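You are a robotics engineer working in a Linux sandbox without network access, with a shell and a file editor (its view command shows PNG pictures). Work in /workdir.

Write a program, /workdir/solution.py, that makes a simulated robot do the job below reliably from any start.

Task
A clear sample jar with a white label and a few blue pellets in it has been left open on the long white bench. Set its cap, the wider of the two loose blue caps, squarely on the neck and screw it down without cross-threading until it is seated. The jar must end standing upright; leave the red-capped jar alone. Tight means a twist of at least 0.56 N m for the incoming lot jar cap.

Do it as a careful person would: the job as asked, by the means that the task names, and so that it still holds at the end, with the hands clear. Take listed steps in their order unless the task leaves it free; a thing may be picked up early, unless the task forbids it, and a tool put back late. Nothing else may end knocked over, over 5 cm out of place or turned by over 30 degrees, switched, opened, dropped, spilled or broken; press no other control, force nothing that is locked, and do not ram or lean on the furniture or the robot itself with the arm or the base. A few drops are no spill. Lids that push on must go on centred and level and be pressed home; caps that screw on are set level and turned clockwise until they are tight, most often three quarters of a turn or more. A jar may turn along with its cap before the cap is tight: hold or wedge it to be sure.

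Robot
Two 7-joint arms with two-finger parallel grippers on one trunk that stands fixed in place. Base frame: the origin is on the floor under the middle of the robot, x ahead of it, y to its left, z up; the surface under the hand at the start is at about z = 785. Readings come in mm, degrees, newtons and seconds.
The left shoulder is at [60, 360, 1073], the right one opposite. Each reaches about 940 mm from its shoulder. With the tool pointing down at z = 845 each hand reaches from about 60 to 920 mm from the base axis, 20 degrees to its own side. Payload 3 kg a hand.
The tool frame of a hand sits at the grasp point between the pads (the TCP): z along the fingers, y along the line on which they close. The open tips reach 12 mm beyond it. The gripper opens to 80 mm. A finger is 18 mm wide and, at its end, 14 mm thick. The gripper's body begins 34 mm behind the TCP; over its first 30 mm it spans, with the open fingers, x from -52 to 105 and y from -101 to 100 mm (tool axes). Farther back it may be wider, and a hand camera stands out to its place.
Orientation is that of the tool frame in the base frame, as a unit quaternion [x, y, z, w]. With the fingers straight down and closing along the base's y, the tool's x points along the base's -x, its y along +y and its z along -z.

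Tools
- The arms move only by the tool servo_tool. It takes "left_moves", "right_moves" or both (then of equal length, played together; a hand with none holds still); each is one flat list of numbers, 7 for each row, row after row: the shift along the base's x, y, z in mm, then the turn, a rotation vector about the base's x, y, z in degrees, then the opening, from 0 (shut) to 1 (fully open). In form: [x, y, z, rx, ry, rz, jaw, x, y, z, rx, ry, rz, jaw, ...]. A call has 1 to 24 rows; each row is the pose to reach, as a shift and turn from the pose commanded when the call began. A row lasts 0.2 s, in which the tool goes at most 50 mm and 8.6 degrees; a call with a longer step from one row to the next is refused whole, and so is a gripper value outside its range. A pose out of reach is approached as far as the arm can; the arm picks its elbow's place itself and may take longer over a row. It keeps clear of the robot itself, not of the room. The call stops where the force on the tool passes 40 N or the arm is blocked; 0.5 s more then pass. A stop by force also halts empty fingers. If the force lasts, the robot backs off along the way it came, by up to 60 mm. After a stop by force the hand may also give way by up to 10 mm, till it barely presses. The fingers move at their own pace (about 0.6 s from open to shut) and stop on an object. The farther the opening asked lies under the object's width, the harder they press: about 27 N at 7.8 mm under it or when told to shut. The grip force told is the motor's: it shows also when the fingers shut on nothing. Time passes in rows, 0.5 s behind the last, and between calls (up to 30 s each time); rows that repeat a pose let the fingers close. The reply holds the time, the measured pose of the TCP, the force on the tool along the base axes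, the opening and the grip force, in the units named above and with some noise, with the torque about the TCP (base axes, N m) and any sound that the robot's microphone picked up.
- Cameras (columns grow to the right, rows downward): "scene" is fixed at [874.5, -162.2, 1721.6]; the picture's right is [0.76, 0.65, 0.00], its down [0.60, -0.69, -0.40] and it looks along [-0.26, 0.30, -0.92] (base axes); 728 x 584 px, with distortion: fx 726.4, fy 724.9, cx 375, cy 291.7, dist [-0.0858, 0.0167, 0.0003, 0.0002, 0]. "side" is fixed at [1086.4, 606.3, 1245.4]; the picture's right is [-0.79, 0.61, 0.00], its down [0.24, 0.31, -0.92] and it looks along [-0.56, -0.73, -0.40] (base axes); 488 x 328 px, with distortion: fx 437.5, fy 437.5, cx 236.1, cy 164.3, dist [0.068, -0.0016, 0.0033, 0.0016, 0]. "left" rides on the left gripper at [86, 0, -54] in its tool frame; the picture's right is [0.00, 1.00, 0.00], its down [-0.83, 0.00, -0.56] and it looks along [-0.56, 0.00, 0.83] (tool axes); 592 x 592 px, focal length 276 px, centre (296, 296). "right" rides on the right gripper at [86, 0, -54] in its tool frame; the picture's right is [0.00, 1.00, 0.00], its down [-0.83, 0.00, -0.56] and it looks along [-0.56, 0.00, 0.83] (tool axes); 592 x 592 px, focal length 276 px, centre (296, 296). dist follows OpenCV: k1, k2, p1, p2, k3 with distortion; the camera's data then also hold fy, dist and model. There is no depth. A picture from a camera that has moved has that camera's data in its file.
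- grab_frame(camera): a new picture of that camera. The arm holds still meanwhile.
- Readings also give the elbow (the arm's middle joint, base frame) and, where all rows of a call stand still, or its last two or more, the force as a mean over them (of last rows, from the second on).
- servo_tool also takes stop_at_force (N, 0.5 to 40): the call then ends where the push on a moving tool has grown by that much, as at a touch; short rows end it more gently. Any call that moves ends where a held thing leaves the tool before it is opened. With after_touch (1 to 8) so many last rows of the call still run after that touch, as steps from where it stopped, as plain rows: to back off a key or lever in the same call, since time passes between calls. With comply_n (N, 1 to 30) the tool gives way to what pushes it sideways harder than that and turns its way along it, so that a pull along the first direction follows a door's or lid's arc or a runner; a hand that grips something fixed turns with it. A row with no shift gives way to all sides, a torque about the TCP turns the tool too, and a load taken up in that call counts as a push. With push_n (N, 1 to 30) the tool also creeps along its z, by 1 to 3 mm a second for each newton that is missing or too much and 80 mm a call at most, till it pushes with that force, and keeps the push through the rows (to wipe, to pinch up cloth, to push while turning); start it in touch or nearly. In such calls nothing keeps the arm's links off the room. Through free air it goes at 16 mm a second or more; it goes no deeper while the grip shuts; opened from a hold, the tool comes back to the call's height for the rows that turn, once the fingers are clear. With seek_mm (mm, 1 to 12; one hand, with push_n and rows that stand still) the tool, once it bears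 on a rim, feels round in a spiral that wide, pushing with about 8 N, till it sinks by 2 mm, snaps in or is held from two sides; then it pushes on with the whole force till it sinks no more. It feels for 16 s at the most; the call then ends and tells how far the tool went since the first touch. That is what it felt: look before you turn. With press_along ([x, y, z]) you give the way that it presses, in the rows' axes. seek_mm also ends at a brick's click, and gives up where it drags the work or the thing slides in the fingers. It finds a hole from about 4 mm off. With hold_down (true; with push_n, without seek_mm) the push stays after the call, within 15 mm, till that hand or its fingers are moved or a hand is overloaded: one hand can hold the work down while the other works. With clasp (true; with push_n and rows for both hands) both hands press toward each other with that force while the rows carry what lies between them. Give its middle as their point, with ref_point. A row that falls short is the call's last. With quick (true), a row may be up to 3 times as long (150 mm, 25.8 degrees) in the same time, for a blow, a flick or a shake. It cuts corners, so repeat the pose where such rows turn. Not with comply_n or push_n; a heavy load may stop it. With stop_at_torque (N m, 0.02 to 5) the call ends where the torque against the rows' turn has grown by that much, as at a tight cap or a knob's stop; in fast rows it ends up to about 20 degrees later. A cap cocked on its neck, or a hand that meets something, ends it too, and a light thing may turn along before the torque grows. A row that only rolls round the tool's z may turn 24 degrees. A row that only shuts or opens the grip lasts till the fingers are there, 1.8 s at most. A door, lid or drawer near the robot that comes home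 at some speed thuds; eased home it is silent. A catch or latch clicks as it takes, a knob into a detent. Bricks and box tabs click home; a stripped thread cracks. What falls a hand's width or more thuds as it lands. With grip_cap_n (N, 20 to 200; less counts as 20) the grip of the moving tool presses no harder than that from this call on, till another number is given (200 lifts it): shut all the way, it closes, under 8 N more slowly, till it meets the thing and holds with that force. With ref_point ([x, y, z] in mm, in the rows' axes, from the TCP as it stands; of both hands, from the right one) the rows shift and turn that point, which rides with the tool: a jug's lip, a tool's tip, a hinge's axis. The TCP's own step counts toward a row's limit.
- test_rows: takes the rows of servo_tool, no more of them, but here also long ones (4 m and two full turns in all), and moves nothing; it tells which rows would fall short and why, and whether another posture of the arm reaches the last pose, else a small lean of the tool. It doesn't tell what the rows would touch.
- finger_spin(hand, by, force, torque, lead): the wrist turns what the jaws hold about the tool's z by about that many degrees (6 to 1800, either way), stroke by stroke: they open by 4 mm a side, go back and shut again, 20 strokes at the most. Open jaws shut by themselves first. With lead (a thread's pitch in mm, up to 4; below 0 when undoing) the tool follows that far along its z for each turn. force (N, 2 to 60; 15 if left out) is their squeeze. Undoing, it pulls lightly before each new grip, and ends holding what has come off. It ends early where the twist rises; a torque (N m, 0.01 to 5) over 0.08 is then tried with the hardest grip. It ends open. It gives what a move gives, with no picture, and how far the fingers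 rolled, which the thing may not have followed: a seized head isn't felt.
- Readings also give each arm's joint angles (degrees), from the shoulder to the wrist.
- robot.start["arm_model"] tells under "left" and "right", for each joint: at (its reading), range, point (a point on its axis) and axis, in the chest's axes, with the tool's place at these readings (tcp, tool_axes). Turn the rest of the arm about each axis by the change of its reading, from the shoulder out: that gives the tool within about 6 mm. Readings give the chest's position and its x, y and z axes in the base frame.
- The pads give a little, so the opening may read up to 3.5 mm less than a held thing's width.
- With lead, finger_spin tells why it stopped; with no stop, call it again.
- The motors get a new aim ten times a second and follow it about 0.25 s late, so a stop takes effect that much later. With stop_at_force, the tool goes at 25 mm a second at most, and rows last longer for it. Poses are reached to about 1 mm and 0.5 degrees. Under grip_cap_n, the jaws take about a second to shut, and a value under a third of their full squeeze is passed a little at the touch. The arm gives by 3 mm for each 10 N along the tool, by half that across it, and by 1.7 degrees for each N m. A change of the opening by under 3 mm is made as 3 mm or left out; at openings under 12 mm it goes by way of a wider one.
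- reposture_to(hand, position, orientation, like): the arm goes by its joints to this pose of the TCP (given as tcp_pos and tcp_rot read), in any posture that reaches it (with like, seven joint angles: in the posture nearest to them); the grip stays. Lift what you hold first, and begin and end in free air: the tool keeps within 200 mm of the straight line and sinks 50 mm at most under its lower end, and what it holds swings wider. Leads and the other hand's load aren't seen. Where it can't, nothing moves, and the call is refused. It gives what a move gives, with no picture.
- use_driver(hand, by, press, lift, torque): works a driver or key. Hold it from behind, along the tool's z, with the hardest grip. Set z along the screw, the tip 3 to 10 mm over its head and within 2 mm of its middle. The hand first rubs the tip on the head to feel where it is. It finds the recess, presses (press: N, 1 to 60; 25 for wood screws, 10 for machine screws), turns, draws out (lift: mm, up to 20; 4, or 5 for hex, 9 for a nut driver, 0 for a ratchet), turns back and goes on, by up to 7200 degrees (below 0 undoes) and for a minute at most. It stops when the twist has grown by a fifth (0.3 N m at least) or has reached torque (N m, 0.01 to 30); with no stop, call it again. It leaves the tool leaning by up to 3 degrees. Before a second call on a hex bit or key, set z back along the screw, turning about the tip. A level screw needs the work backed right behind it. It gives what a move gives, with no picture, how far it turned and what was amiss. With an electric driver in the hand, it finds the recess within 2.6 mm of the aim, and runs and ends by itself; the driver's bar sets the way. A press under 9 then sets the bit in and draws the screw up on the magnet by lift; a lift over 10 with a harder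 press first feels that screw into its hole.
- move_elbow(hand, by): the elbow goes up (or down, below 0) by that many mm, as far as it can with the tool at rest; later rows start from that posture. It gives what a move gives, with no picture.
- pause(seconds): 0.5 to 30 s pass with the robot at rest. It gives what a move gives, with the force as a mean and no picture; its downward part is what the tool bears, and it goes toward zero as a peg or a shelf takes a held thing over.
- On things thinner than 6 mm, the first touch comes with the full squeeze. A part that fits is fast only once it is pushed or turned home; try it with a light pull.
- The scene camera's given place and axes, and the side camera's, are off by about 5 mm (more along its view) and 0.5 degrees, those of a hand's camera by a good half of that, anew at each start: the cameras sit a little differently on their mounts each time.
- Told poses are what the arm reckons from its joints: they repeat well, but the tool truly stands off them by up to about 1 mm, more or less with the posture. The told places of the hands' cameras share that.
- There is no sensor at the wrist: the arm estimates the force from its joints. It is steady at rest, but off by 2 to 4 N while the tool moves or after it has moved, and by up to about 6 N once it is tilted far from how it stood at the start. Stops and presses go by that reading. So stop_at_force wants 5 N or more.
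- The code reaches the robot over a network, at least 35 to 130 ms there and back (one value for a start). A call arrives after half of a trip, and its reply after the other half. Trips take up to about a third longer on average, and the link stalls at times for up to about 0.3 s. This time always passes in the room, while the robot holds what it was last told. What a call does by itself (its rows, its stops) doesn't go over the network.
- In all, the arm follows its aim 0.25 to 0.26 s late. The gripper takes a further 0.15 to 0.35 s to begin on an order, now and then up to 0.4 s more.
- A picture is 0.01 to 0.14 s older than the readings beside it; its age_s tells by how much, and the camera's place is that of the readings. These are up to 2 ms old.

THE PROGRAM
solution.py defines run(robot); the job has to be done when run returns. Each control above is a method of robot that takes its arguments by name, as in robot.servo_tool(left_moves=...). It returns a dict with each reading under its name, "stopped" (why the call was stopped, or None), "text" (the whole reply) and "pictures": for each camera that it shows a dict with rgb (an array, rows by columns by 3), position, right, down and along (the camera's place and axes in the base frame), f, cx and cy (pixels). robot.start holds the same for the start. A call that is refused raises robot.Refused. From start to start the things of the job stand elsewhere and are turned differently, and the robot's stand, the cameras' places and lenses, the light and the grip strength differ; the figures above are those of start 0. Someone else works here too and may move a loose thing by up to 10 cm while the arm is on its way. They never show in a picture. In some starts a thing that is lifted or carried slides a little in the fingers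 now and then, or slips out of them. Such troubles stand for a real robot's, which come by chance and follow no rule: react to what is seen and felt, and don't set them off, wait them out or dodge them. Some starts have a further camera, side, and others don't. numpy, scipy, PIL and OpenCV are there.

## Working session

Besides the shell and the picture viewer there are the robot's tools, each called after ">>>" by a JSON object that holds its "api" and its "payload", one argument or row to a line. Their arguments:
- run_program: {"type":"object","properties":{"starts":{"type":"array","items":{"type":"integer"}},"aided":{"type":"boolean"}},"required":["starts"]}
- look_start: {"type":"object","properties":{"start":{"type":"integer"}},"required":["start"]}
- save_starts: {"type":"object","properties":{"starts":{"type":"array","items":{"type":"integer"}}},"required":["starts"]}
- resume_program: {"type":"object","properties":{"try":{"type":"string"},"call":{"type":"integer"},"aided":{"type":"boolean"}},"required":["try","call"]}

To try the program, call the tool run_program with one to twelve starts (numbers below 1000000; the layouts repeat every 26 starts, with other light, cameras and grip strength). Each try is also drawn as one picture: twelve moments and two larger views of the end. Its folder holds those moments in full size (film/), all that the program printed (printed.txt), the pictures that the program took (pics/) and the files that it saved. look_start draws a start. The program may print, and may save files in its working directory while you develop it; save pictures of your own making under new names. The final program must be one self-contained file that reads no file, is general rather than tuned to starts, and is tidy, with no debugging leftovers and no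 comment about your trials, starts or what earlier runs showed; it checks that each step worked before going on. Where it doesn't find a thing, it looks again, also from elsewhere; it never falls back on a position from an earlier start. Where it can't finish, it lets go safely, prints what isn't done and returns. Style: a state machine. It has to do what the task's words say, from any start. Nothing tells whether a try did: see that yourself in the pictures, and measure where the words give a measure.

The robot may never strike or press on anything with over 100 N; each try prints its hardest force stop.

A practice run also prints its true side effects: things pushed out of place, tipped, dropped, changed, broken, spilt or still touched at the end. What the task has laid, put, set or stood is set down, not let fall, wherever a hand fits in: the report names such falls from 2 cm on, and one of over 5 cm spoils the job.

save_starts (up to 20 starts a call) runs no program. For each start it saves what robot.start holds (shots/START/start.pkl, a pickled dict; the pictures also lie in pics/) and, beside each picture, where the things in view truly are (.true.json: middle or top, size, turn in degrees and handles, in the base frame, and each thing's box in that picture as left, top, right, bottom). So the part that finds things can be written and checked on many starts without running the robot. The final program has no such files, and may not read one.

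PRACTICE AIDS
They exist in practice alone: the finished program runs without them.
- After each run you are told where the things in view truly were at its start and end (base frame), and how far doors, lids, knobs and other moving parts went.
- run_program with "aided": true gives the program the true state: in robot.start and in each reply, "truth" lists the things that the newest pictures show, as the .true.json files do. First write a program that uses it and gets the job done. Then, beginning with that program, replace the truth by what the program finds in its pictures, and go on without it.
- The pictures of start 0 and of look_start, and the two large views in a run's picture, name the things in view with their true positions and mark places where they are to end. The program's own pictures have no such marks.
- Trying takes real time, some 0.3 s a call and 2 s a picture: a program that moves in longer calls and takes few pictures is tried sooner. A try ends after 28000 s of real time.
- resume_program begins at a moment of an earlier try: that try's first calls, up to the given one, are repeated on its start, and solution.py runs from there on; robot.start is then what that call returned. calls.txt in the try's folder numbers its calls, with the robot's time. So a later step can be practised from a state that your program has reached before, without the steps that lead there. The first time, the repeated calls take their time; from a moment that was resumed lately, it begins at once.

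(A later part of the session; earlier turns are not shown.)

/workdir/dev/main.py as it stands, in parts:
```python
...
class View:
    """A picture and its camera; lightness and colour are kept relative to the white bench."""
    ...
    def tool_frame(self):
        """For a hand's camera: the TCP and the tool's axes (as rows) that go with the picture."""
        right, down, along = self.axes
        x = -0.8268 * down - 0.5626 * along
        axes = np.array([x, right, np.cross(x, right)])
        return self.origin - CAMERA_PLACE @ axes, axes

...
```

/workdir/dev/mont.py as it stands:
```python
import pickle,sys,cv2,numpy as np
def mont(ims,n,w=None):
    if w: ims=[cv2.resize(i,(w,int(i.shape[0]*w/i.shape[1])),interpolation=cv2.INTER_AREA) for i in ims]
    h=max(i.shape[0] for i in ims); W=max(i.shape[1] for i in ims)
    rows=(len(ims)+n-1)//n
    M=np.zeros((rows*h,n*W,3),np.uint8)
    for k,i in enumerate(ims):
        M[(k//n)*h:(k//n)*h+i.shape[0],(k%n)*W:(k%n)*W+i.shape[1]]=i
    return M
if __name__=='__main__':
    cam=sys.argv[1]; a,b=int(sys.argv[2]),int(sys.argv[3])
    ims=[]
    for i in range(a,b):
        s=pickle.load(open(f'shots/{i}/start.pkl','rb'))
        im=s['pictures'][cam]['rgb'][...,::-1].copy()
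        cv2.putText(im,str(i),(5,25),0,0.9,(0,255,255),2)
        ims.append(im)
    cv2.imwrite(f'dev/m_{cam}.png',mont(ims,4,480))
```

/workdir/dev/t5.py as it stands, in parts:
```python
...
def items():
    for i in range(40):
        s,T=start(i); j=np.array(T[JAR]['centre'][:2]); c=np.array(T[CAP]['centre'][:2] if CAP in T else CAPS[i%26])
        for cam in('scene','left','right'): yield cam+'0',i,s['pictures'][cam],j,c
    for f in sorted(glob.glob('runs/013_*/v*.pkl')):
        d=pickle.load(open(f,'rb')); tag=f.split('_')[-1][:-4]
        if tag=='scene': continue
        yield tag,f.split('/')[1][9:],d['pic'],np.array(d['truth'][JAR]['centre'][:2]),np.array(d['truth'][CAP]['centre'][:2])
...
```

```bash
cd /workdir && sed -n 1,140p runs/014_start4/log.txt | cut -c1-200; cat dev/vp.py
```

```text
== survey
  pic01 scene JAR [824  27 827] y55 t0 CAP -
   > find_open_jar [820.2  24.1]
   > find_cap [ 826.3 -103.4]
   > choose_work_place [720.   0.] 0.0
    t4.8 l n17 [775.6 192.7 926.3] F [-1.7  3.7 -3.4] gap 80.0 0.0 [] 
  pic02 left JAR [824  27 827] y55 t0 CAP [ 830 -100  792] y-90 t0
   > find_open_jar [823.5  31. ]
== park_cap
   > choose_cap_grip (40, 12) 0.0
    t8.4 r n10 [ 826.9 -102.9  925.4] F [ 1.4 -1.   0.1] gap 80.0 0.1 [] 
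  pic03 right JAR [824  27 827] y55 t0 CAP [ 830 -100  792] y-90 t0
   > find_cap [829.3 -99.8]
  pic04 left JAR [824  27 827] y55 t0 CAP [ 830 -100  792] y-90 t0
   > find_open_jar [823.4  31.9]
    t10.3 r n3 [ 828.9 -100.1  841.3] F [ 0.1 -0.6 -0.3] gap 80.0 0.1 [] 
  pic05 right JAR [824  27 827] y55 t0 CAP [ 830 -100  792] y-90 t0
   > find_cap [830.1 -99.2]
    t12.9 r n1 [830.3 -99.6 800.8] F [ 0.4 -2.7  1.1] gap 80.0 0.1 ['stop_at_force'] 
    t14.8 r n2 [829.9 -99.9 800.7] F [0.3 0.  0.1] gap 54.5 36.6 [] 
    t15.6 r n1 [829.7 -98.7 812.6] F [ 1.7 -1.1  0.2] gap 54.5 36.6 [] 
    t17.5 r n6 [ 720.4 -200.2  813.5] F [ 0.9 -0.9 -0.4] gap 54.5 36.9 [] 
    t19.5 r n7 [ 720.7 -199.8  801. ] F [-0.8  0.6  3.8] gap 54.5 36.6 ['stop_at_force'] 
    t20.7 r n1 [ 720.6 -199.8  799.7] F [ 1.  -0.6  1.6] gap 79.4 0.0 [] 
    t21.9 r n3 [ 720.4 -200.1  925.1] F [ 0.  -0.3 -0.3] gap 79.4 0.0 [] 
== fetch_jar
  pic06 left JAR [824  27 827] y55 t0 CAP [ 720 -200  792] y-90 t0
   > find_open_jar [823.8  28.7]
    t23.5 l n3 [804.7  99.  855. ] F [-1.3  5.4 -3.3] gap 80.0 0.0 [] 
  pic07 left JAR [824  27 827] y55 t0 CAP [ 720 -200  792] y-90 t0
   > find_open_jar [823.5  27.9]
    t24.9 l n2 [811.8  74.6 847.5] F [-2.4  5.3 -2.8] gap 80.0 0.0 [] 
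    t26.3 l n4 [821.5  32.5 836.5] F [-1.4  4.9 -3.9] gap 80.0 0.0 [] 
    t28.2 l n2 [821.4  32.4 836.5] F [-1.3  4.8 -3.9] gap 54.3 36.5 [] 
    t29.4 l n2 [821.5  32.2 843.5] F [-2.7  2.8 -4.3] gap 54.1 36.3 [] 
    t31.2 l n6 [719.1   5.3 842.9] F [-0.6  3.  -2.5] gap 54.1 36.8 [] 
    t32.8 l n5 [719.3   4.9 836. ] F [-1.2  3.5 -0.4] gap 54.1 36.8 ['stop_at_force'] 
    t34.0 l n1 [719.1   5.  835. ] F [-0.9  2.5 -2.5] gap 80.0 0.1 [] 
    t35.8 l n4 [701.6  70.2 853.3] F [-1.   2.6 -3.9] gap 80.0 0.1 [] 
    t37.1 l n3 [674.7 167.6 926. ] F [-0.2  2.9 -3.1] gap 80.0 0.0 [] 
  pic08 left JAR [721  -1 827] y55 t0 CAP [ 720 -200  792] y-90 t0
   > find_open_jar [720.8   1.6]
== centre_jar
    t39.8 r n5 [721.3   0.3 926. ] F [ 1.2 -0.2 -0.1] gap 79.4 0.1 [] 
  pic09 left JAR [721  -1 827] y55 t0 CAP [ 720 -200  792] y-90 t0
   > find_open_jar [721.2   1.4]
    t41.0 r n1 [721.1   2.  889.3] F [-1.6  0.  -0.8] gap 79.4 0.0 [] 
    t44.2 r n2 [720.2   1.9 845. ] F [ 1.  -0.3  0.1] gap 79.4 0.1 ['stop_at_force'] 
    t46.2 r n2 [720.3   1.9 845.1] F [0.7 0.1 0.1] gap 55.5 37.1 [] 
    t47.4 r n1 [720.3   1.9 845.1] F [0.6 0.1 0.1] gap 80.0 0.1 [] 
    t50.4 r n12 [721.    1.8 844.6] F [0.4 0.4 0.1] gap 80.0 0.0 [] 
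    t52.4 r n2 [720.8   1.4 844.5] F [ 1.5 -0.1  0.7] gap 55.5 35.8 [] 
   > feel_axis [720.2   1.8] 145.0
    t53.6 r n1 [720.9   1.8 844.6] F [ 1.6 -0.6  1.3] gap 80.0 0.1 [] 
    t54.6 r n2 [719.6   2.1 925. ] F [ 1.2 -0.4 -0.8] gap 80.0 0.1 [] 
== pick_cap
    t57.6 r n12 [ 720.4 -200.8  924.9] F [0.  1.  0.6] gap 80.0 0.0 [] 
  pic10 right JAR [721   3 827] y55 t0 CAP [ 720 -200  792] y-90 t0
   > find_cap [ 719.8 -199.8]
  pic11 left JAR [721   3 827] y55 t0 CAP [ 720 -200  792] y-90 t0
   > find_open_jar [720.7   5.1]
    t59.4 r n3 [ 719.9 -199.1  840.2] F [ 1.  -0.7  0.2] gap 80.0 0.0 [] 
  pic12 right JAR [721   3 827] y55 t0 CAP [ 720 -200  792] y-90 t0
   > find_cap [ 720.  -199.4]
    t61.9 r n1 [ 719.8 -200.   799.7] F [ 1.6 -0.8  0.6] gap 80.0 0.1 ['stop_at_force'] 
    t63.9 r n2 [ 719.9 -199.9  799.9] F [-0.3 -0.4  0.6] gap 55.1 37.0 [] 
    t65.1 r n1 [ 719.9 -199.9  799.9] F [-0.3 -0.4  0.6] gap 80.0 0.0 [] 
    t68.2 r n12 [ 720.  -200.1  799.4] F [0.6 0.4 0.3] gap 80.0 0.1 [] 
    t69.9 r n2 [ 719.9 -199.9  799.4] F [ 0.8 -0.4  1.1] gap 54.7 36.9 [] 
   > feel_axis [ 719.9 -199.9] 145.0
  pic13 right JAR [721   3 827] y55 t0 CAP [ 720 -200  793] y-90 t0
   > cap_in_hand [-0.5  1.4]
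== set_cap
    t71.8 r n5 [ 719.6 -199.8  898.5] F [1.1 0.1 0.4] gap 54.7 37.0 [] 
    t74.2 r n9 [720.8   1.8 899.3] F [ 0.  -1.7  0.7] gap 54.7 37.0 [] 
  pic14 left JAR [721   3 827] y55 t0 CAP [720   2 892] y-90 t0
   > find_open_jar [720.9   5.5]
    t75.5 r n2 [719.6   1.7 886.2] F [-0.2 -1.7 -0.6] gap 54.7 37.2 [] 
    t76.3 r n1 [719.6   1.8 886.6] F [ 0.  -1.5 -0.3] gap 54.7 37.0 [] 
    t77.1 r n1 [720.7   1.8 886.3] F [ 0.8 -0.8  0.2] gap 54.7 36.4 [] 
    t78.0 r n1 [720.7   1.8 886.5] F [ 0.8 -0.8  0.2] gap 54.7 36.7 [] 
    t78.8 r n1 [719.7   1.5 886.8] F [ 2.1 -0.7 -0.2] gap 54.7 36.6 [] 
  pic15 right JAR [721   3 827] y55 t0 CAP [720   2 880] y-90 t0
   > cap_in_hand [ 4.7 -7.1]
!! Setback('the cap has slid in the fingers')
== recover
    t79.7 r n1 [719.6   1.7 899.3] F [1.1 0.1 0.5] gap 54.7 37.1 [] 
    t82.2 r n9 [ 720.  -198.9  899.8] F [ 0.8 -0.7 -0.4] gap 54.7 36.3 [] 
    t83.6 r n4 [ 720.5 -199.4  820.1] F [-0.1 -1.3  0.9] gap 54.7 37.1 [] 
    t86.4 r n11 [ 720.5 -199.8  799.1] F [-0.1 -1.3  1.1] gap 54.7 37.0 ['stop_at_force'] 
    t87.7 r n1 [ 720.5 -199.9  797.9] F [-0.6 -0.4  0.6] gap 79.8 0.1 [] 
    t89.1 r n4 [ 719.7 -200.2  924.8] F [1.6 1.2 0.3] gap 79.8 0.1 [] 
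    t89.9 r n1 [ 719.9 -199.9  924.9] F [1.2 0.8 0.7] gap 79.8 0.0 [] 
    t92.9 r n12 [ 620.4 -300.3  995.5] F [ 1.4  0.4 -0.1] gap 79.8 0.1 [] 
== survey
  pic16 scene JAR [721   3 827] y55 t0 CAP [ 721 -200  792] y-90 t0
   > find_open_jar [716.7   0.3]
   > find_cap [ 715.7 -204.1]
  pic17 left JAR [721   3 827] y55 t0 CAP [ 721 -200  792] y-90 t0
   > find_open_jar [720.8   4.6]
== park_cap
== fetch_jar
  pic18 left JAR [721   3 827] y55 t0 CAP [ 721 -200  792] y-90 t0
   > find_open_jar [720.7   4.4]
== centre_jar
    t96.0 r n8 [720.    4.8 925.3] F [ 0.6 -1.6  1.8] gap 79.8 0.1 [] 
  pic19 left JAR [721   3 827] y55 t0 CAP [ 721 -200  792] y-90 t0
   > find_open_jar [720.7   5.5]
    t97.1 r n1 [721.6   5.4 890.9] F [ 0.8 -0.7  0.4] gap 79.8 0.0 [] 
    t99.5 r n2 [720.4   5.6 843.7] F [1.8 0.1 2.3] gap 79.8 0.1 ['stop_at_force'] 
    t101.7 r n2 [720.4   5.6 843.9] F [1.9 0.2 2.2] gap 55.5 36.4 [] 
    t102.9 r n1 [720.4   5.6 843.9] F [1.9 0.2 2.2] gap 80.0 0.1 [] 
    t105.9 r n12 [720.2   4.8 844.2] F [ 1.5  0.1 -0.4] gap 80.0 0.1 [] 
    t107.8 r n2 [720.3   5.5 844. ] F [ 1.1 -0.2 -0.6] gap 55.5 36.3 [] 
   > feel_axis [720.3   5.5] 145.3
    t109.1 r n1 [720.3   5.5 844. ] F [ 1.2 -0.1 -0.7] gap 80.0 0.0 [] 
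    t110.2 r n2 [720.3   6.3 924.4] F [ 2.5 -0.6  0. ] gap 80.0 0.0 [] 
== pick_cap
    t113.4 r n12 [ 716.1 -204.9  925.5] F [ 1.7  0.2 -0.6] gap 80.0 0.1 [] 
  pic20 right JAR [721   5 827] y55 t0 CAP [ 721 -200  792] y-90 t0
   > find_cap [ 720.1 -199.4]
  pic21 left JAR [721   5 827] y55 t0 CAP [ 721 -200  792] y-90 t0
   > find_open_jar [721.   7.]
    t115.2 r n3 [ 720.1 -199.   839.7] F [ 0.1 -1.2  0.1] gap 80.0 0.0 [] 
  pic22 right JAR [721   5 827] y55 t0 CAP [ 721 -200  792] y-90 t0
   > find_cap [ 720.3 -198.8]
    t117.7 r n1 [ 719.8 -198.7  799.9] F [0.8 0.  1. ] gap 80.0 0.1 ['stop_at_force'] 
    t119.7 r n2 [ 719.9 -198.8  800.1] F [ 0.2 -0.3  0.7] gap 54.9 36.9 [] 
    t120.7 r n1 [ 719.9 -198.8  800.1] F [ 0.2 -0.4  0.7] gap 80.0 0.0 [] 
    t123.7 r n12 [ 720.2 -198.8  800.2] F [0.8 0.  0.5] gap 80.0 0.0 [] 
    t125.8 r n2 [ 720.1 -199.   800.1] F [0.7 0.3 0.5] gap 54.7 37.1 [] 
   > feel_axis [ 719.9 -198.8] 144.8
  pic23 right JAR [721   5 827] y55 t0 CAP [ 720 -199  793] y-90 t0
   > cap_in_hand [-0.3  2.4]
== set_cap
    t127.6 r n5 [ 719.4 -199.   898.9] F [ 1.9 -0.3 -0.3] gap 54.7 37.0 [] 
    t130.0 r n9 [720.7   4.9 898.8] F [ 0.2 -0.9 -0.7] gap 54.7 37.2 [] 
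  pic24 left JAR [721   5 827] y55 t0 CAP [720   6 891] y-90 t0
   > find_open_jar [721.1   7.9]
    t131.3 r n2 [720.8   6.  887.8] F [ 0.1 -0.5  0.7] gap 54.7 36.8 [] 
import sys,cv2,pickle,glob
sys.path.insert(0,'/workdir/dev')
from mont import mont
n=int(sys.argv[1]); w=int(sys.argv[2]); ims=[]
for a in sys.argv[3:]:
    f,*c=a.split(':'); f=sorted(glob.glob(f))[0]; im=pickle.load(open(f,'rb'))['pic']['rgb'][...,::-1].copy()
    if c:
        x0,y0,x1,y1=map(int,c[0].split(',')); im=im[y0:y1,x0:x1]
    im=cv2.resize(im,(w,int(im.shape[0]*w/im.shape[1])),interpolation=cv2.INTER_CUBIC if w>im.shape[1] else cv2.INTER_AREA)
    cv2.putText(im,'/'.join(f.split('/')[-2:]),(3,14),0,0.45,(0,255,255),1)
    ims.append(im)
cv2.imwrite('/workdir/dev/v.png',mont(ims,n))
```

```bash
cd /workdir && python dev/vp.py 3 500 'runs/014_start4/v13_*' 'runs/014_start4/v15_*' 'runs/014_start4/v14_*' 'runs/014_start0/v13_*' 'runs/014_start0/v15_*' 'runs/014_start0/v14_*' && python -c "
import pickle,glob
d=pickle.load(open(glob.glob('runs/014_start4/v15_*')[0],'rb'))
for k,v in d['truth'].items():
    if 'lot' in k: print(v)
print(d['now'])
"
```

```text
{'name': 'incoming lot jar', 'centre': [721.0, 3.0, 827.0], 'size': [56.0, 56.0, 85.0], 'yaw': 55.0, 'tilt': 0, 'foot_top_z': [785.0, 870.0]}
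{'name': 'incoming lot jar cap', 'centre': [720.0, 2.0, 880.0], 'size': [56.0, 56.0, 15.0], 'yaw': -90.0, 'tilt': 0, 'foot_top_z': [873.0, 888.0]}
{'stopped': None, 'text': "t: 78.8\nleft_tcp_pos: [674.7, 167.5, 926.3]\nleft_tcp_rot: [0.631, -0.481, 0.482, 0.372]\nleft_wrist_force: [-2.6, 4.2, -4.0]\nleft_ft_torque: [-0.08, -0.37, 0.36]\nleft_finger_gap: 80.0\nleft_finger_force: 0.0\nleft_joint angles: [-14.0, 30.4, 19.4, 115.0, 89.9, 59.6, 37.2]\nleft_elbow: [287.0, 388.2, 1305.9]\nright_tcp_pos: [719.7, 1.5, 886.8]\nright_tcp_rot: [0.954, -0.301, 0.001, -0.001]\nright_wrist_force: [2.1, -0.7, -0.2]\nright_ft_torque: [0.16, 0.22, -0.03]\nright_finger_gap: 54.7\nright_finger_force: 36.6\nright_joint angles: [7.7, 53.6, 31.7, 71.1, -28.4, 62.8, -103.3]\nright_elbow: [348.2, -277.0, 1204.1]\nright joints allow a turn about the tool's z of: [240.0, -110.0]\nchest position: [-0.0, 0.0, 1073.0]\nchest axes: [[1.0, 0.0, 0.0], [0.0, 1.0, 0.0], [0.0, 0.0, 1.0]]", 't': 78.8, 'left_tcp_pos': [674.7, 167.5, 926.3], 'left_tcp_rot': [0.631, -0.481, 0.482, 0.372], 'left_wrist_force': [-2.6, 4.2, -4.0], 'left_ft_torque': [-0.08, -0.37, 0.36], 'left_finger_gap': 80.0, 'left_finger_force': 0.0, 'left_joint angles': [-14.0, 30.4, 19.4, 115.0, 89.9, 59.6, 37.2], 'left_elbow': [287.0, 388.2, 1305.9], 'right_tcp_pos': [719.7, 1.5, 886.8], 'right_tcp_rot': [0.954, -0.301, 0.001, -0.001], 'right_wrist_force': [2.1, -0.7, -0.2], 'right_ft_torque': [0.16, 0.22, -0.03], 'right_finger_gap': 54.7, 'right_finger_force': 36.6, 'right_joint angles': [7.7, 53.6, 31.7, 71.1, -28.4, 62.8, -103.3], 'right_elbow': [348.2, -277.0, 1204.1], 'chest position': [-0.0, 0.0, 1073.0], 'chest axes': [[1.0, 0.0, 0.0], [0.0, 1.0, 0.0], [0.0, 0.0, 1.0]], "left joints allow a turn about the tool's z of": [240.0, -80.0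], "right joints allow a turn about the tool's z of": [240.0, -110.0], 'left_mean force': [-2.61, 3.95, -3.76], 'right_mean force': [0.59, -0.31, 0.96]}
```

View /workdir/dev/v.png

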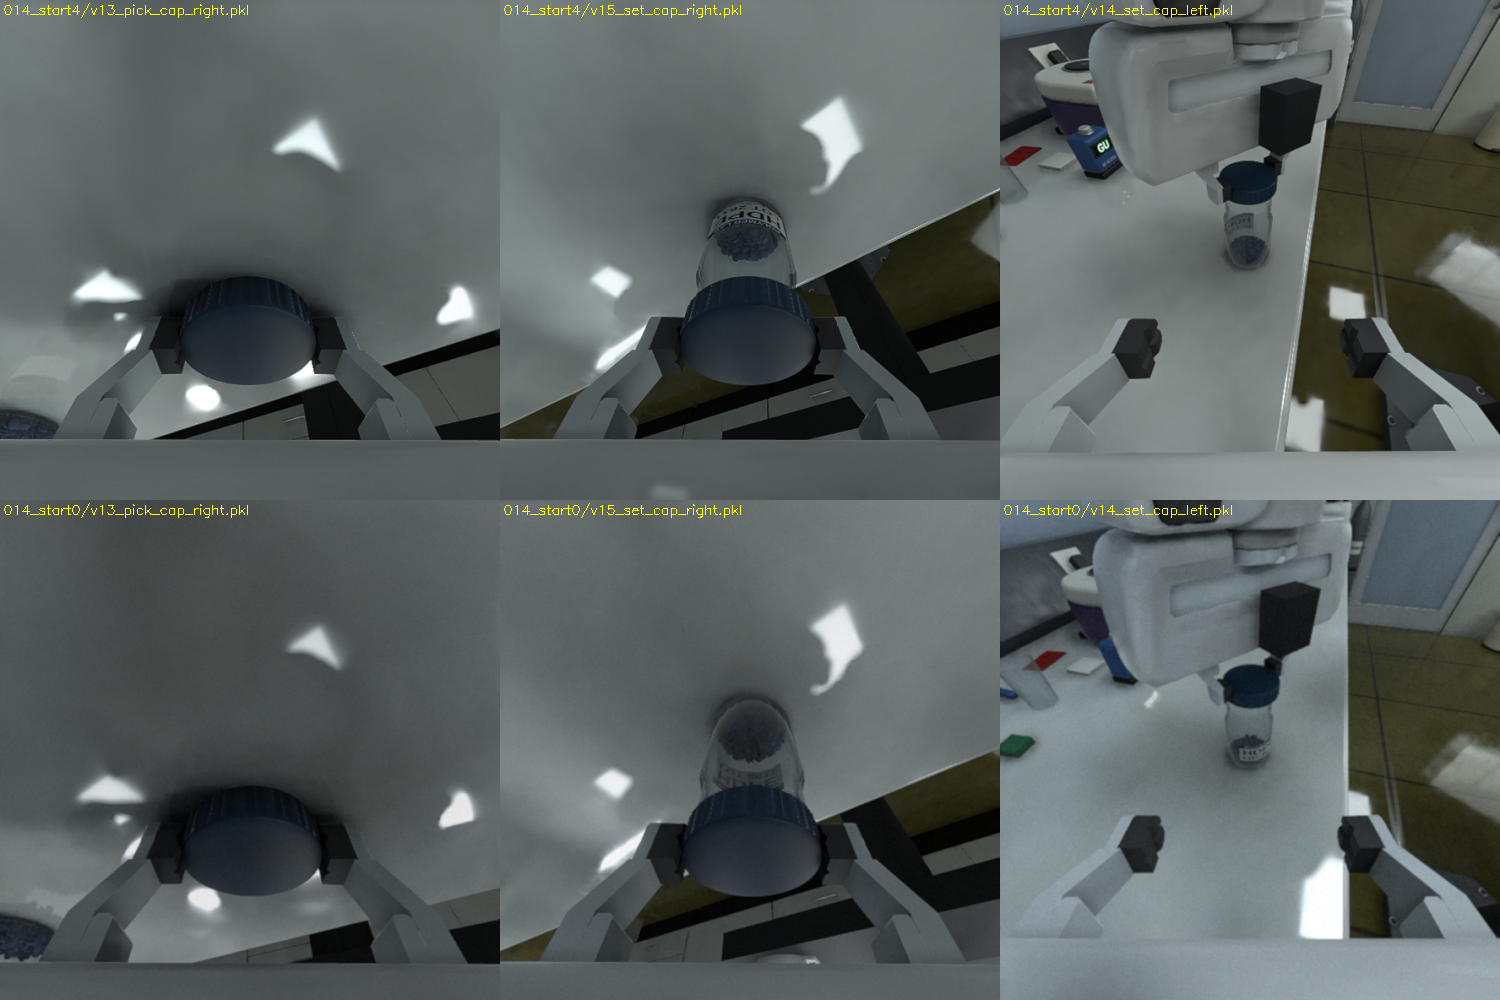

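```bash
cd /workdir && cat > dev/t8.py <<'E'
import sys,glob,pickle,numpy as np,cv2
sys.path.insert(0,'/workdir/dev')
import matplotlib; matplotlib.use('Agg'); import matplotlib.pyplot as plt
from main import *
fig,ax=plt.subplots(2,2,figsize=(16,9))
for i,run in enumerate(['014_start4','014_start0']):
    for f in sorted(glob.glob(f'runs/{run}/v*_right.pkl')):
        d=pickle.load(open(f,'rb'))
        if d['now']['right_finger_gap']>60: continue
        v=View(d['pic'])
        c='r' if 'set_cap' in f else 'b'
        ax[i,0].plot(np.arange(300,500),v.light[300:500,280:312].mean(1),c,lw=.5)
        ax[i,1].plot(np.arange(300,500),v.blue[300:500,280:312].mean(1),c,lw=.5)
plt.tight_layout(); plt.savefig('dev/v.png',dpi=90)
E
python dev/t8.py
```

```text
Traceback (most recent call last):
  File "/workdir/dev/t8.py", line 3, in <module>
    import matplotlib; matplotlib.use('Agg'); import matplotlib.pyplot as plt
    ^^^^^^^^^^^^^^^^^
ModuleNotFoundError: No module named 'matplotlib'
```

View /workdir/dev/v.png

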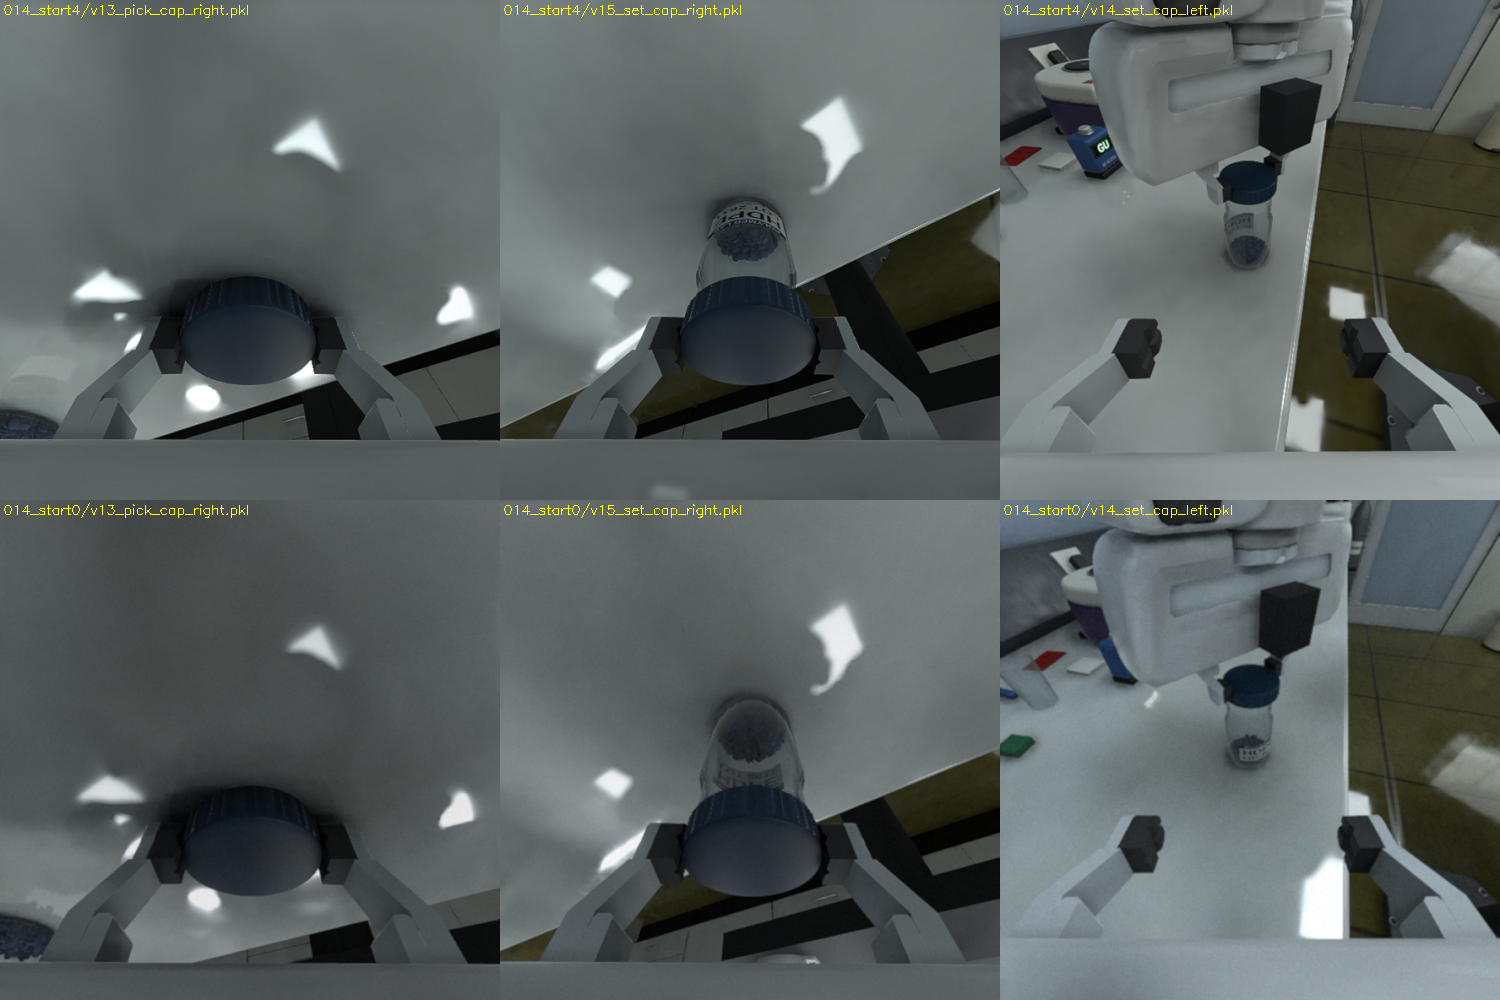

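```bash
cd /workdir && cat > dev/t8.py <<'E'
import sys,glob,pickle,numpy as np,cv2
sys.path.insert(0,'/workdir/dev')
from main import *
im=np.full((800,1600,3),255,np.uint8)
def plot(x0,y0,vals,lo,hi,c):
    p=np.c_[x0+np.arange(len(vals))*4,y0+400-(vals-lo)/(hi-lo)*400].astype(np.int32)
    cv2.polylines(im,[p],False,c,1,cv2.LINE_AA)
for i,run in enumerate(['014_start4','014_start0']):
    for f in sorted(glob.glob(f'runs/{run}/v*_right.pkl')):
        d=pickle.load(open(f,'rb'))
        if d['now']['right_finger_gap']>60: continue
        v=View(d['pic'])
        c=(0,0,255) if 'set_cap' in f else (255,0,0)
        plot(0,400*i,v.light[300:500,280:312].mean(1),-2.2,0.8,c)
        plot(800,400*i,v.blue[300:500,280:312].mean(1),-.6,.9,c)
cv2.imwrite('dev/v.png',im)
E
python dev/t8.py
```

```text
(no output)
```

View /workdir/dev/v.png

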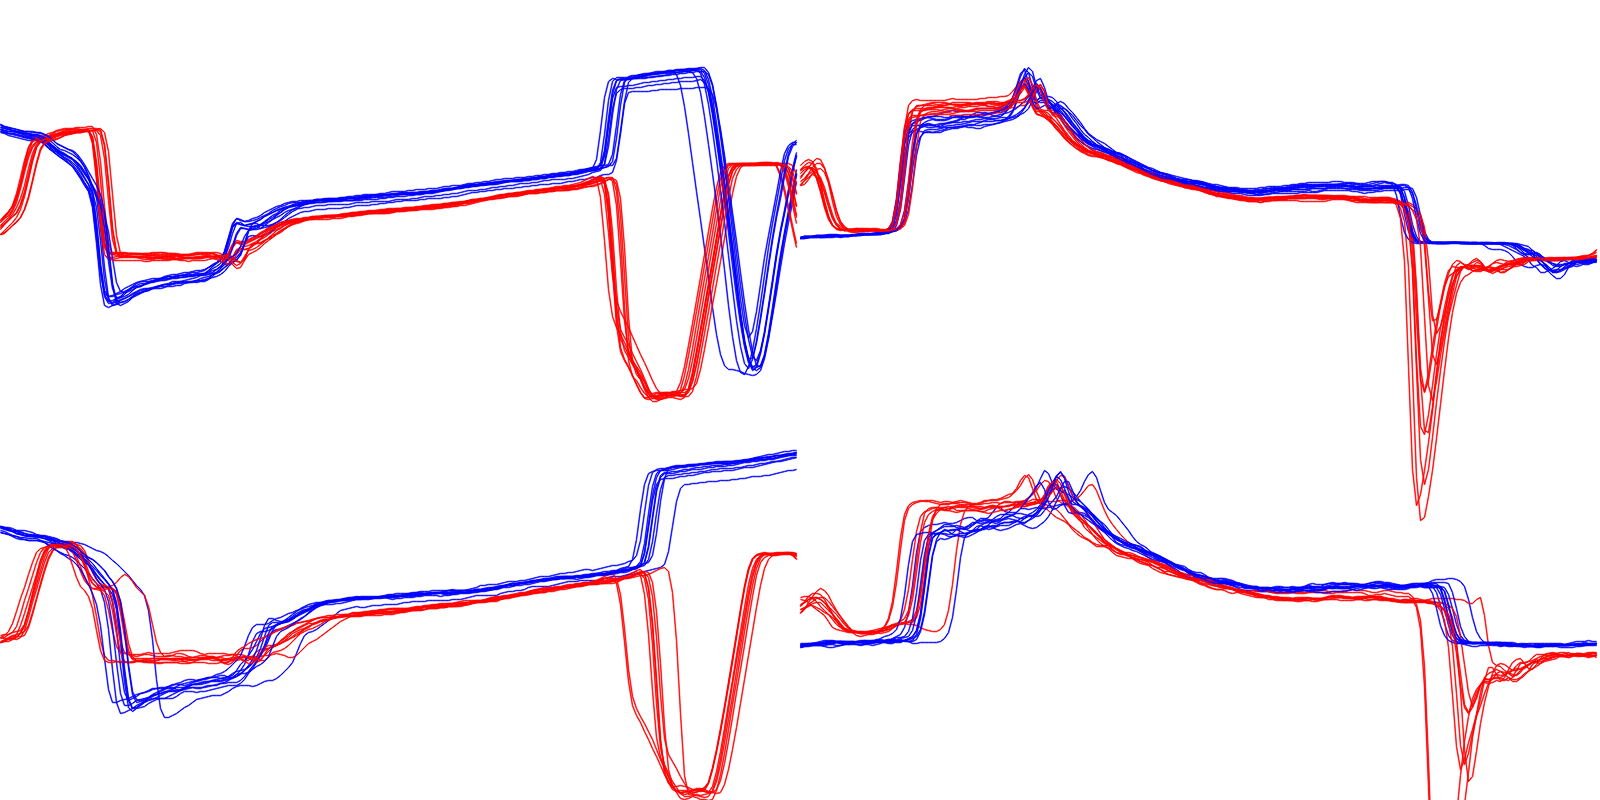

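```bash
cd /workdir && cat > dev/t8.py <<'E'
import sys,glob,pickle,numpy as np,cv2
sys.path.insert(0,'/workdir/dev')
from main import *
def edges(v):
    tcp,axes=v.tool_frame()
    rows=np.arange(280,520,0.1)
    def prof(img): return np.interp(rows,np.arange(img.shape[0]),img[:,280:312].mean(1))
    b=prof(v.blue); l=prof(np.exp(v.light))
    k=15
    gb=np.roll(b,-k)-np.roll(b,k); gl=np.abs(np.roll(l,-k)-np.roll(l,k))
    m=(rows>300)&(rows<355); top=rows[m][gb[m].argmax()]
    m=(rows>top+110)&(rows<top+140); bot=rows[m][gl[m].argmax()]
    return top,bot
for i,run in enumerate(['014_start4','014_start0']):
    for f in sorted(glob.glob(f'runs/{run}/v*_right.pkl'),key=lambda f:int(f.split('/v')[-1].split('_')[0])):
        d=pickle.load(open(f,'rb'))
        if d['now']['right_finger_gap']>60: continue
        v=View(d['pic'])
        c=d['truth']['incoming lot jar cap']
        print(f[5:],np.round(edges(v),1),np.round(np.array(c['centre'])-d['now']['right_tcp_pos'],1),c['tilt'],d['now']['right_finger_gap'])
E
python dev/t8.py; grep -n -B12 'lost its hold' runs/014_start0/log.txt | cut -c1-150
```

```text
014_start4/v13_pick_cap_right.pkl [327.5 455.5] [ 0.1 -0.1 -6.4] 0 54.7
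014_start4/v15_set_cap_right.pkl [327.5 455.5] [ 0.3  0.5 -6.8] 0 54.7
014_start4/v23_pick_cap_right.pkl [326.5 452.5] [-0.1  0.  -7.1] 0 54.7
014_start4/v25_set_cap_right.pkl [326.5 452.5] [ 0.1  0.  -7.3] 1 54.7
014_start4/v33_pick_cap_right.pkl [324.5 452.5] [ 0.9  0.  -7.5] 0 54.7
014_start4/v35_set_cap_right.pkl [324.5 452.5] [ 0.  -0.1 -7.8] 1 54.7
014_start4/v43_pick_cap_right.pkl [324.5 450.5] [ 0.2  0.2 -8.1] 0 54.7
014_start4/v45_set_cap_right.pkl [324.5 450.5] [ 0.4  0.2 -7.6] 0 54.7
014_start4/v53_pick_cap_right.pkl [328.5 455.5] [-0.3  0.2 -7. ] 0 54.9
014_start4/v55_set_cap_right.pkl [328.5 455.5] [ 0.2  0.5 -6.4] 1 54.9
014_start4/v63_pick_cap_right.pkl [324.5 452.5] [ 0.9 -0.8 -7. ] 0 54.7
014_start4/v65_set_cap_right.pkl [325.5 452.5] [ 0.3  0.5 -7.9] 0 54.7
014_start4/v75_pick_cap_right.pkl [325.5 452.5] [-0.2 -0.2 -7.1] 0 54.7
014_start4/v77_set_cap_right.pkl [325.5 452.5] [ 0.3  0.  -7.2] 0 54.7
014_start4/v85_pick_cap_right.pkl [327.5 454.5] [ 0.9 -0.4 -6. ] 0 54.9
014_start4/v87_set_cap_right.pkl [327.5 455.5] [ 0.3  0.4 -5.9] 0 54.9
014_start4/v95_pick_cap_right.pkl [327.5 454.5] [ 0.2 -0.1 -6.3] 0 54.9
014_start4/v97_set_cap_right.pkl [327.5 454.5] [ 0.3  0.6 -6.2] 0 54.9
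014_start4/v105_pick_cap_right.pkl [325.5 452.5] [ 1.2 -0.5 -6.9] 0 54.7
014_start4/v107_set_cap_right.pkl [325.5 453.5] [ 0.8 -0.7 -7.4] 0 54.7
014_start4/v115_pick_cap_right.pkl [325.5 451.5] [ 0.2 -0.2 -7.6] 0 54.7
014_start4/v117_set_cap_right.pkl [325.5 451.5] [ 0.4  0.5 -8.7] 0 54.7
014_start0/v13_pick_cap_right.pkl [339.5 468.5] [-3.   1.6 -7. ] 0 54.7
014_start0/v15_set_cap_right.pkl [338.5 468.5] [-2.8  1.9 -6.6] 1 54.7
014_start0/v23_pick_cap_right.pkl [330.5 462.5] [-0.1 -0.4 -7.4] 0 54.7
014_start0/v25_set_cap_right.pkl [324.5 455.5] [  0.4  -0.5 -10.7] 0 54.4
014_start0/v33_pick_cap_right.pkl [331.5 464.5] [-0.1 -0.4 -7. ] 0 54.7
014_start0/v35_set_cap_right.pkl [331.5 464.5] [-0.2 -0.4 -7.3] 0 54.7
014_start0/v43_pick_cap_right.pkl [331.5 463.5] [ 0.5 -0.2 -7.4] 0 54.7
014_start0/v45_set_cap_right.pkl [330.5 463.5] [ 0.5 -0.1 -7.8] 0 54.7
014_start0/v55_pick_cap_right.pkl [330.5 463.5] [ 0.6 -0.9 -7.1] 0 54.7
014_start0/v57_set_cap_right.pkl [329.5 463.5] [ 0.8 -0.4 -7.1] 0 54.7
014_start0/v65_pick_cap_right.pkl [329.5 462.5] [ 1.  -0.7 -7.5] 0 54.7
014_start0/v67_set_cap_right.pkl [328.5 462.5] [ 0.5 -1.  -7.7] 0 54.7
014_start0/v75_pick_cap_right.pkl [326.5 459.5] [ 1.7 -1.8 -7.8] 0 54.7
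014_start0/v77_set_cap_right.pkl [324.5 455.5] [  0.3  -1.1 -10. ] 0 54.4
014_start0/v85_pick_cap_right.pkl [331.5 462.5] [-0.1 -0.4 -7.6] 0 54.7
014_start0/v87_set_cap_right.pkl [331.5 463.5] [ 0.6 -1.  -8.1] 0 54.7
014_start0/v97_pick_cap_right.pkl [331.5 464.5] [ 0.3 -0.9 -6.5] 0 54.7
014_start0/v110_pick_cap_right.pkl [328.5 461.5] [ 1.3 -0.6 -7.6] 0 55.0
014_start0/v112_set_cap_right.pkl [327.5 461.5] [ 0.8 -1.1 -8.5] 1 55.0
582-   > find_cap [ 718.9 -199.2]
583-    t519.3 r n1 [ 718.2 -199.2  799.6] F [ 0.2 -0.1  2.4] gap 79.7 0.1 ['stop_at_force'] 
584-    t521.2 r n2 [ 718.2 -199.1  799.7] F [ 0.4 -0.1  2.5] gap 55.0 27.2 [] 
585-    t522.4 r n1 [ 718.2 -199.1  799.7] F [ 0.3 -0.1  2.7] gap 80.0 0.0 [] 
586-    t525.4 r n12 [ 718.3 -199.   799.3] F [ 0.5 -1.1  2.7] gap 80.0 0.1 [] 
587-    t527.3 r n2 [ 718.7 -199.1  799.5] F [ 0.8 -0.7  2.5] gap 54.7 27.2 [] 
588-   > feel_axis [ 718.4 -198.9] 145.2
589-  pic97 right JAR [721   2 827] y-140 t0 CAP [ 719 -200  793] y-83 t0
590-   > cap_in_hand [-1.1 -2. ]
591-== set_cap
592-    t529.0 r n5 [ 718.4 -199.3  898.1] F [ 0.4 -1.   0.3] gap 54.7 26.9 [] 
593-    t530.6 r n9 [720.3 -91.5 898.6] F [-0.4 -2.3  0.8] gap 4.8 0.0 [] stopped in row 5 (right hand): the held thing left the tool; the commanded p
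594:!! Setback('the right hand lost its hold')
--
607-    t538.6 r n5 [ 718.1 -132.5  924.9] F [0.2 0.3 1.8] gap 80.0 0.0 [] 
608-  pic100 right JAR [721   2 827] y-140 t0 CAP [ 722 -131  792] y-77 t0
609-   > find_cap [ 721.6 -130. ]
610-  pic101 left JAR [721   2 827] y-140 t0 CAP [ 722 -131  792] y-77 t0
611-   > find_open_jar [720.4   7.8]
612-    t540.6 r n3 [ 722.1 -130.8  841. ] F [ 0.9 -0.3  0.8] gap 80.0 0.1 [] 
613-  pic102 right JAR [721   2 827] y-140 t0 CAP [ 722 -131  792] y-77 t0
614-   > find_cap [ 721.4 -130.2]
615-    t543.1 r n1 [ 721.2 -131.1  800. ] F [ 0.9 -0.5  0.9] gap 80.0 0.0 ['stop_at_force'] 
616-    t545.0 r n2 [ 721.2 -131.2  799.9] F [ 0.6 -0.6  0.6] gap 55.0 26.9 [] 
617-    t545.9 r n1 [ 720.9 -129.9  811.7] F [ 0.2 -0.2  2.1] gap 55.0 27.5 [] 
618-    t547.6 r n3 [ 720.4 -199.7  811.8] F [ 0.  -1.   2.2] gap 0.3 0.1 [] stopped in row 3 (right hand): the held thing left the tool; the commande
619:!! Setback('the right hand lost its hold')
```

```bash
cd /workdir && sed -n 1,82p runs/014_start0/log.txt | cut -c1-200; grep -A1 feel_axis runs/014_start0/log.txt | cut -c1-120 | grep -v '^--'
```

```text
== survey
  pic01 scene JAR [877 130 827] y-132 t0 CAP [ 780 -100  792] y-90 t0
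   > find_open_jar [871.5 128.4]
   > find_cap [ 775.7 -102.5]
   > choose_work_place [720.   0.] 0.0
    t4.5 l n17 [826.2 297.  927.3] F [-1.   1.1 -0.7] gap 80.0 0.0 [] 
  pic02 left JAR [877 130 827] y-132 t0 CAP [ 780 -100  792] y-90 t0
   > find_open_jar [875.7 133.6]
== park_cap
   > choose_cap_grip (40, 0) 0.0
    t6.6 r n6 [ 775.4 -102.1  925.6] F [-1.  -0.5  1.6] gap 80.0 0.0 [] 
  pic03 right JAR [877 130 827] y-132 t0 CAP [ 780 -100  792] y-90 t0
   > find_cap [779.5 -99.5]
  pic04 left JAR [877 130 827] y-132 t0 CAP [ 780 -100  792] y-90 t0
   > find_open_jar [876.  133.3]
    t8.4 r n3 [780.3 -99.6 839.5] F [-0.6  0.   0.5] gap 80.0 0.0 [] 
  pic05 right JAR [877 130 827] y-132 t0 CAP [ 780 -100  792] y-90 t0
   > find_cap [779.9 -99.3]
    t10.8 r n1 [780.1 -99.4 799.7] F [0.6 0.6 0.8] gap 80.0 0.0 ['stop_at_force'] 
    t12.7 r n2 [779.9 -99.1 800.1] F [ 1.  -0.8  1.4] gap 54.7 26.7 [] 
    t13.5 r n1 [779.3 -99.2 810.9] F [0.9 0.1 1.1] gap 54.7 26.8 [] 
    t15.1 r n5 [ 720.2 -200.5  812.5] F [ 1.  -0.7  1.2] gap 54.7 26.5 [] 
    t17.3 r n8 [ 720.6 -201.   799.9] F [ 1.3 -0.3  2.9] gap 54.7 27.0 ['stop_at_force'] 
    t18.5 r n1 [ 720.7 -200.8  798.8] F [ 1.1 -0.5  2.1] gap 79.7 0.2 [] 
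    t19.9 r n4 [ 720.9 -200.9  925.5] F [0.7 0.6 1.3] gap 79.7 0.0 [] 
== fetch_jar
  pic06 left JAR [877 130 827] y-132 t0 CAP [ 721 -201  792] y-90 t0
   > find_open_jar [876.  133.3]
    t22.1 l n3 [857.5 205.3 854.8] F [-0.6  0.3 -1.9] gap 80.0 0.0 [] 
  pic07 left JAR [877 130 827] y-132 t0 CAP [ 721 -201  792] y-90 t0
   > find_open_jar [876.9 131.8]
    t23.5 l n2 [864.2 178.  847.9] F [-1.1  0.6 -0.1] gap 80.0 0.1 [] 
    t25.6 l n4 [875.8 135.3 835.9] F [-0.3  0.3 -0.5] gap 80.0 0.0 [] 
    t27.5 l n2 [875.8 135.2 835.8] F [-0.4  0.3 -0.4] gap 55.0 26.2 [] 
    t28.6 l n2 [875.6 135.1 843.1] F [-1.3  1.1 -1.6] gap 55.0 26.5 [] 
    t31.4 l n11 [719.    5.3 843.8] F [ 0.4  1.4 -0.8] gap 55.0 26.5 [] 
    t32.9 l n5 [718.9   4.9 836. ] F [-0.9  0.7  2.2] gap 55.0 26.7 ['stop_at_force'] 
    t34.1 l n1 [718.8   5.  834.7] F [-1.1 -0.2 -0.9] gap 80.0 0.1 [] 
    t35.5 l n4 [700.8  69.7 852.4] F [ 0.4 -0.9 -0.7] gap 80.0 0.0 [] 
    t36.8 l n3 [675.3 167.5 925.1] F [ 0.5 -0.3 -2.1] gap 80.0 0.0 [] 
  pic08 left JAR [720  -1 827] y-132 t0 CAP [ 721 -201  792] y-90 t0
   > find_open_jar [719.7   3.9]
== centre_jar
    t38.6 r n5 [719.6   4.  924.9] F [ 0.9 -0.9  1.2] gap 79.7 0.0 [] 
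  pic09 left JAR [720  -1 827] y-132 t0 CAP [ 721 -201  792] y-90 t0
   > find_open_jar [720.    4.2]
    t39.8 r n1 [719.8   4.4 890. ] F [ 1.  -0.5  0.2] gap 79.7 0.1 [] 
    t42.1 r n2 [719.9   4.1 844.7] F [-0.2 -0.2  1.4] gap 79.7 0.0 ['stop_at_force'] 
    t44.0 r n2 [720.2   3.7 845.4] F [-0.3 -0.4  1.2] gap 55.0 26.7 [] 
    t45.4 r n1 [720.2   3.7 845.3] F [ 0.  -0.1  1.3] gap 80.0 0.1 [] 
    t48.4 r n12 [720.6   4.  845. ] F [ 0.9 -1.1  1.4] gap 80.0 0.0 [] 
    t50.3 r n2 [720.1   4.7 844.8] F [ 0.7 -1.   1.7] gap 55.0 26.5 [] 
   > feel_axis [720.6   4.3] 145.1
    t51.5 r n1 [720.2   4.7 844.8] F [ 0.9 -1.1  1.8] gap 80.0 0.1 [] 
    t52.6 r n2 [720.5   3.5 925.2] F [ 0.  -0.3  1.3] gap 80.0 0.0 [] 
== pick_cap
    t55.6 r n12 [ 720.  -199.5  924.4] F [-0.2  1.   0.7] gap 80.0 0.2 [] 
  pic10 right JAR [722   3 827] y-132 t0 CAP [ 721 -201  792] y-90 t0
   > find_cap [ 720.6 -200.6]
  pic11 left JAR [722   3 827] y-132 t0 CAP [ 721 -201  792] y-90 t0
   > find_open_jar [720.6   7.3]
    t57.3 r n3 [ 720.4 -200.8  840.3] F [-0.3 -0.6  2. ] gap 80.0 0.2 [] 
  pic12 right JAR [722   3 827] y-132 t0 CAP [ 721 -201  792] y-90 t0
   > find_cap [ 720.6 -200.6]
    t59.8 r n1 [ 720.5 -200.8  800.1] F [0.2 0.5 1.8] gap 80.0 0.0 ['stop_at_force'] 
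    t61.7 r n2 [ 720.4 -200.9  799.7] F [0.3 0.5 2.1] gap 55.0 27.1 [] 
    t62.9 r n1 [ 720.4 -200.9  799.7] F [0.3 0.6 2. ] gap 80.0 0.1 [] 
    t65.8 r n12 [ 720.6 -200.7  800.6] F [ 0.9 -0.8  1.8] gap 80.0 0.0 [] 
    t67.7 r n2 [ 721.  -200.6  800. ] F [ 1.  -0.5  1.5] gap 54.7 26.5 [] 
   > feel_axis [ 720.7 -200.4] 145.2
  pic13 right JAR [722   3 827] y-132 t0 CAP [ 718 -199  793] y-89 t0
   > cap_in_hand [ 3.  -4.8]
== set_cap
    t69.4 r n5 [ 720.6 -200.6  899. ] F [0.6 0.5 0. ] gap 54.7 27.3 [] 
    t71.8 r n9 [721.1   4.1 899.3] F [-0.2 -1.6  1.3] gap 54.7 27.1 [] 
  pic14 left JAR [722   3 827] y-132 t0 CAP [719   6 892] y-89 t0
   > find_open_jar [721.5   8.8]
    t73.1 r n2 [720.8   4.1 887.6] F [-0.1 -0.4  1.4] gap 54.7 26.6 [] 
  pic15 right JAR [722   3 827] y-132 t0 CAP [718   6 881] y-89 t1
   > cap_in_hand [ 0.8 -7.5]
!! Setback('the cap has slid in the fingers')
== recover
   > feel_axis [720.6   4.3] 145.1
    t51.5 r n1 [720.2   4.7 844.8] F [ 0.9 -1.1  1.8] gap 80.0 0.1 [] 
   > feel_axis [ 720.7 -200.4] 145.2
  pic13 right JAR [722   3 827] y-132 t0 CAP [ 718 -199  793] y-89 t0
   > feel_axis [721.2   8. ] 145.1
    t102.8 r n1 [721.4   7.7 843.9] F [1.6 0.5 1.5] gap 80.0 0.0 [] 
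   > feel_axis [ 716.9 -195.4] 145.2
  pic23 right JAR [722   7 827] y-133 t0 CAP [ 717 -196  793] y-83 t0
   > feel_axis [722.4  11. ] 145.2
    t156.9 r n1 [722.   11.2 842.9] F [0.7 0.2 2.7] gap 79.7 0.0 [] 
   > feel_axis [ 719.4 -200.1] 145.1
  pic33 right JAR [723  10 827] y-134 t0 CAP [ 720 -201  793] y-83 t0
   > feel_axis [722.4  13.7] 145.0
    t209.9 r n1 [722.8  13.4 844.7] F [ 0.7 -0.7  2. ] gap 79.7 0.1 [] 
   > feel_axis [ 720.1 -198.5] 145.0
  pic43 right JAR [723  13 827] y-134 t0 CAP [ 721 -199  793] y-83 t0
   > feel_axis [719.9   3.7] 145.0
    t278.9 r n1 [719.9   3.7 845.2] F [-0.3 -0.3  0.7] gap 79.7 0.0 [] 
   > feel_axis [ 721.  -199.5] 144.8
  pic55 right JAR [721   3 827] y-135 t0 CAP [ 721 -200  793] y-83 t0
   > feel_axis [720.2   8.1] 144.8
    t333.4 r n1 [721.3   7.3 844.5] F [0.4 0.3 2.6] gap 80.0 0.0 [] 
   > feel_axis [ 721.2 -200.4] 145.1
  pic65 right JAR [721   7 827] y-137 t0 CAP [ 722 -201  793] y-83 t0
   > feel_axis [720.2  10.3] 144.8
    t388.7 r n1 [720.1  10.4 844.2] F [-0.8 -1.1  1.1] gap 80.0 0.0 [] 
   > feel_axis [ 720.6 -200.1] 144.8
  pic75 right JAR [721  10 827] y-138 t0 CAP [ 721 -201  793] y-83 t0
   > feel_axis [720.5  14. ] 145.3
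    t442.7 r n1 [720.4  13.9 844.7] F [ 0.  -0.8  2.7] gap 79.7 0.0 [] 
   > feel_axis [ 719.5 -200.2] 144.9
  pic85 right JAR [721  13 827] y-139 t0 CAP [ 720 -201  793] y-83 t0
   > feel_axis [720.7   2.4] 144.8
    t511.3 r n1 [720.8   2.4 844.2] F [-0.2 -0.6  1.7] gap 79.7 0.0 [] 
   > feel_axis [ 718.4 -198.9] 145.2
  pic97 right JAR [721   2 827] y-140 t0 CAP [ 719 -200  793] y-83 t0
   > feel_axis [719.5   6.9] 145.1
    t569.4 r n1 [719.9   6.6 843.5] F [ 0.5 -0.6  2.3] gap 79.7 0.1 [] 
   > feel_axis [ 721.  -174.6] 145.1
  pic110 right JAR [720   6 827] y-140 t0 CAP [ 722 -175  793] y-78 t0
```

```bash
cd /workdir && sed -n 36,60p runs/014_start0/calls.txt | cut -c1-170
```

```text
36 39.8 s servo_tool
37 42.1 s servo_tool
38 44.0 s servo_tool
39 45.4 s servo_tool
40 48.4 s servo_tool
41 50.3 s servo_tool
42 51.5 s servo_tool
43 52.6 s servo_tool
44 55.6 s servo_tool
45 55.7 s grab_frame
46 55.9 s grab_frame
47 57.3 s servo_tool
48 57.3 s grab_frame
49 59.8 s servo_tool
50 61.7 s servo_tool
51 62.9 s servo_tool
52 65.8 s servo_tool
53 67.7 s servo_tool
54 67.8 s grab_frame
55 69.4 s servo_tool
56 71.8 s servo_tool
57 71.9 s grab_frame
58 73.1 s servo_tool
59 73.3 s grab_frame
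60 74.1 s servo_tool
```

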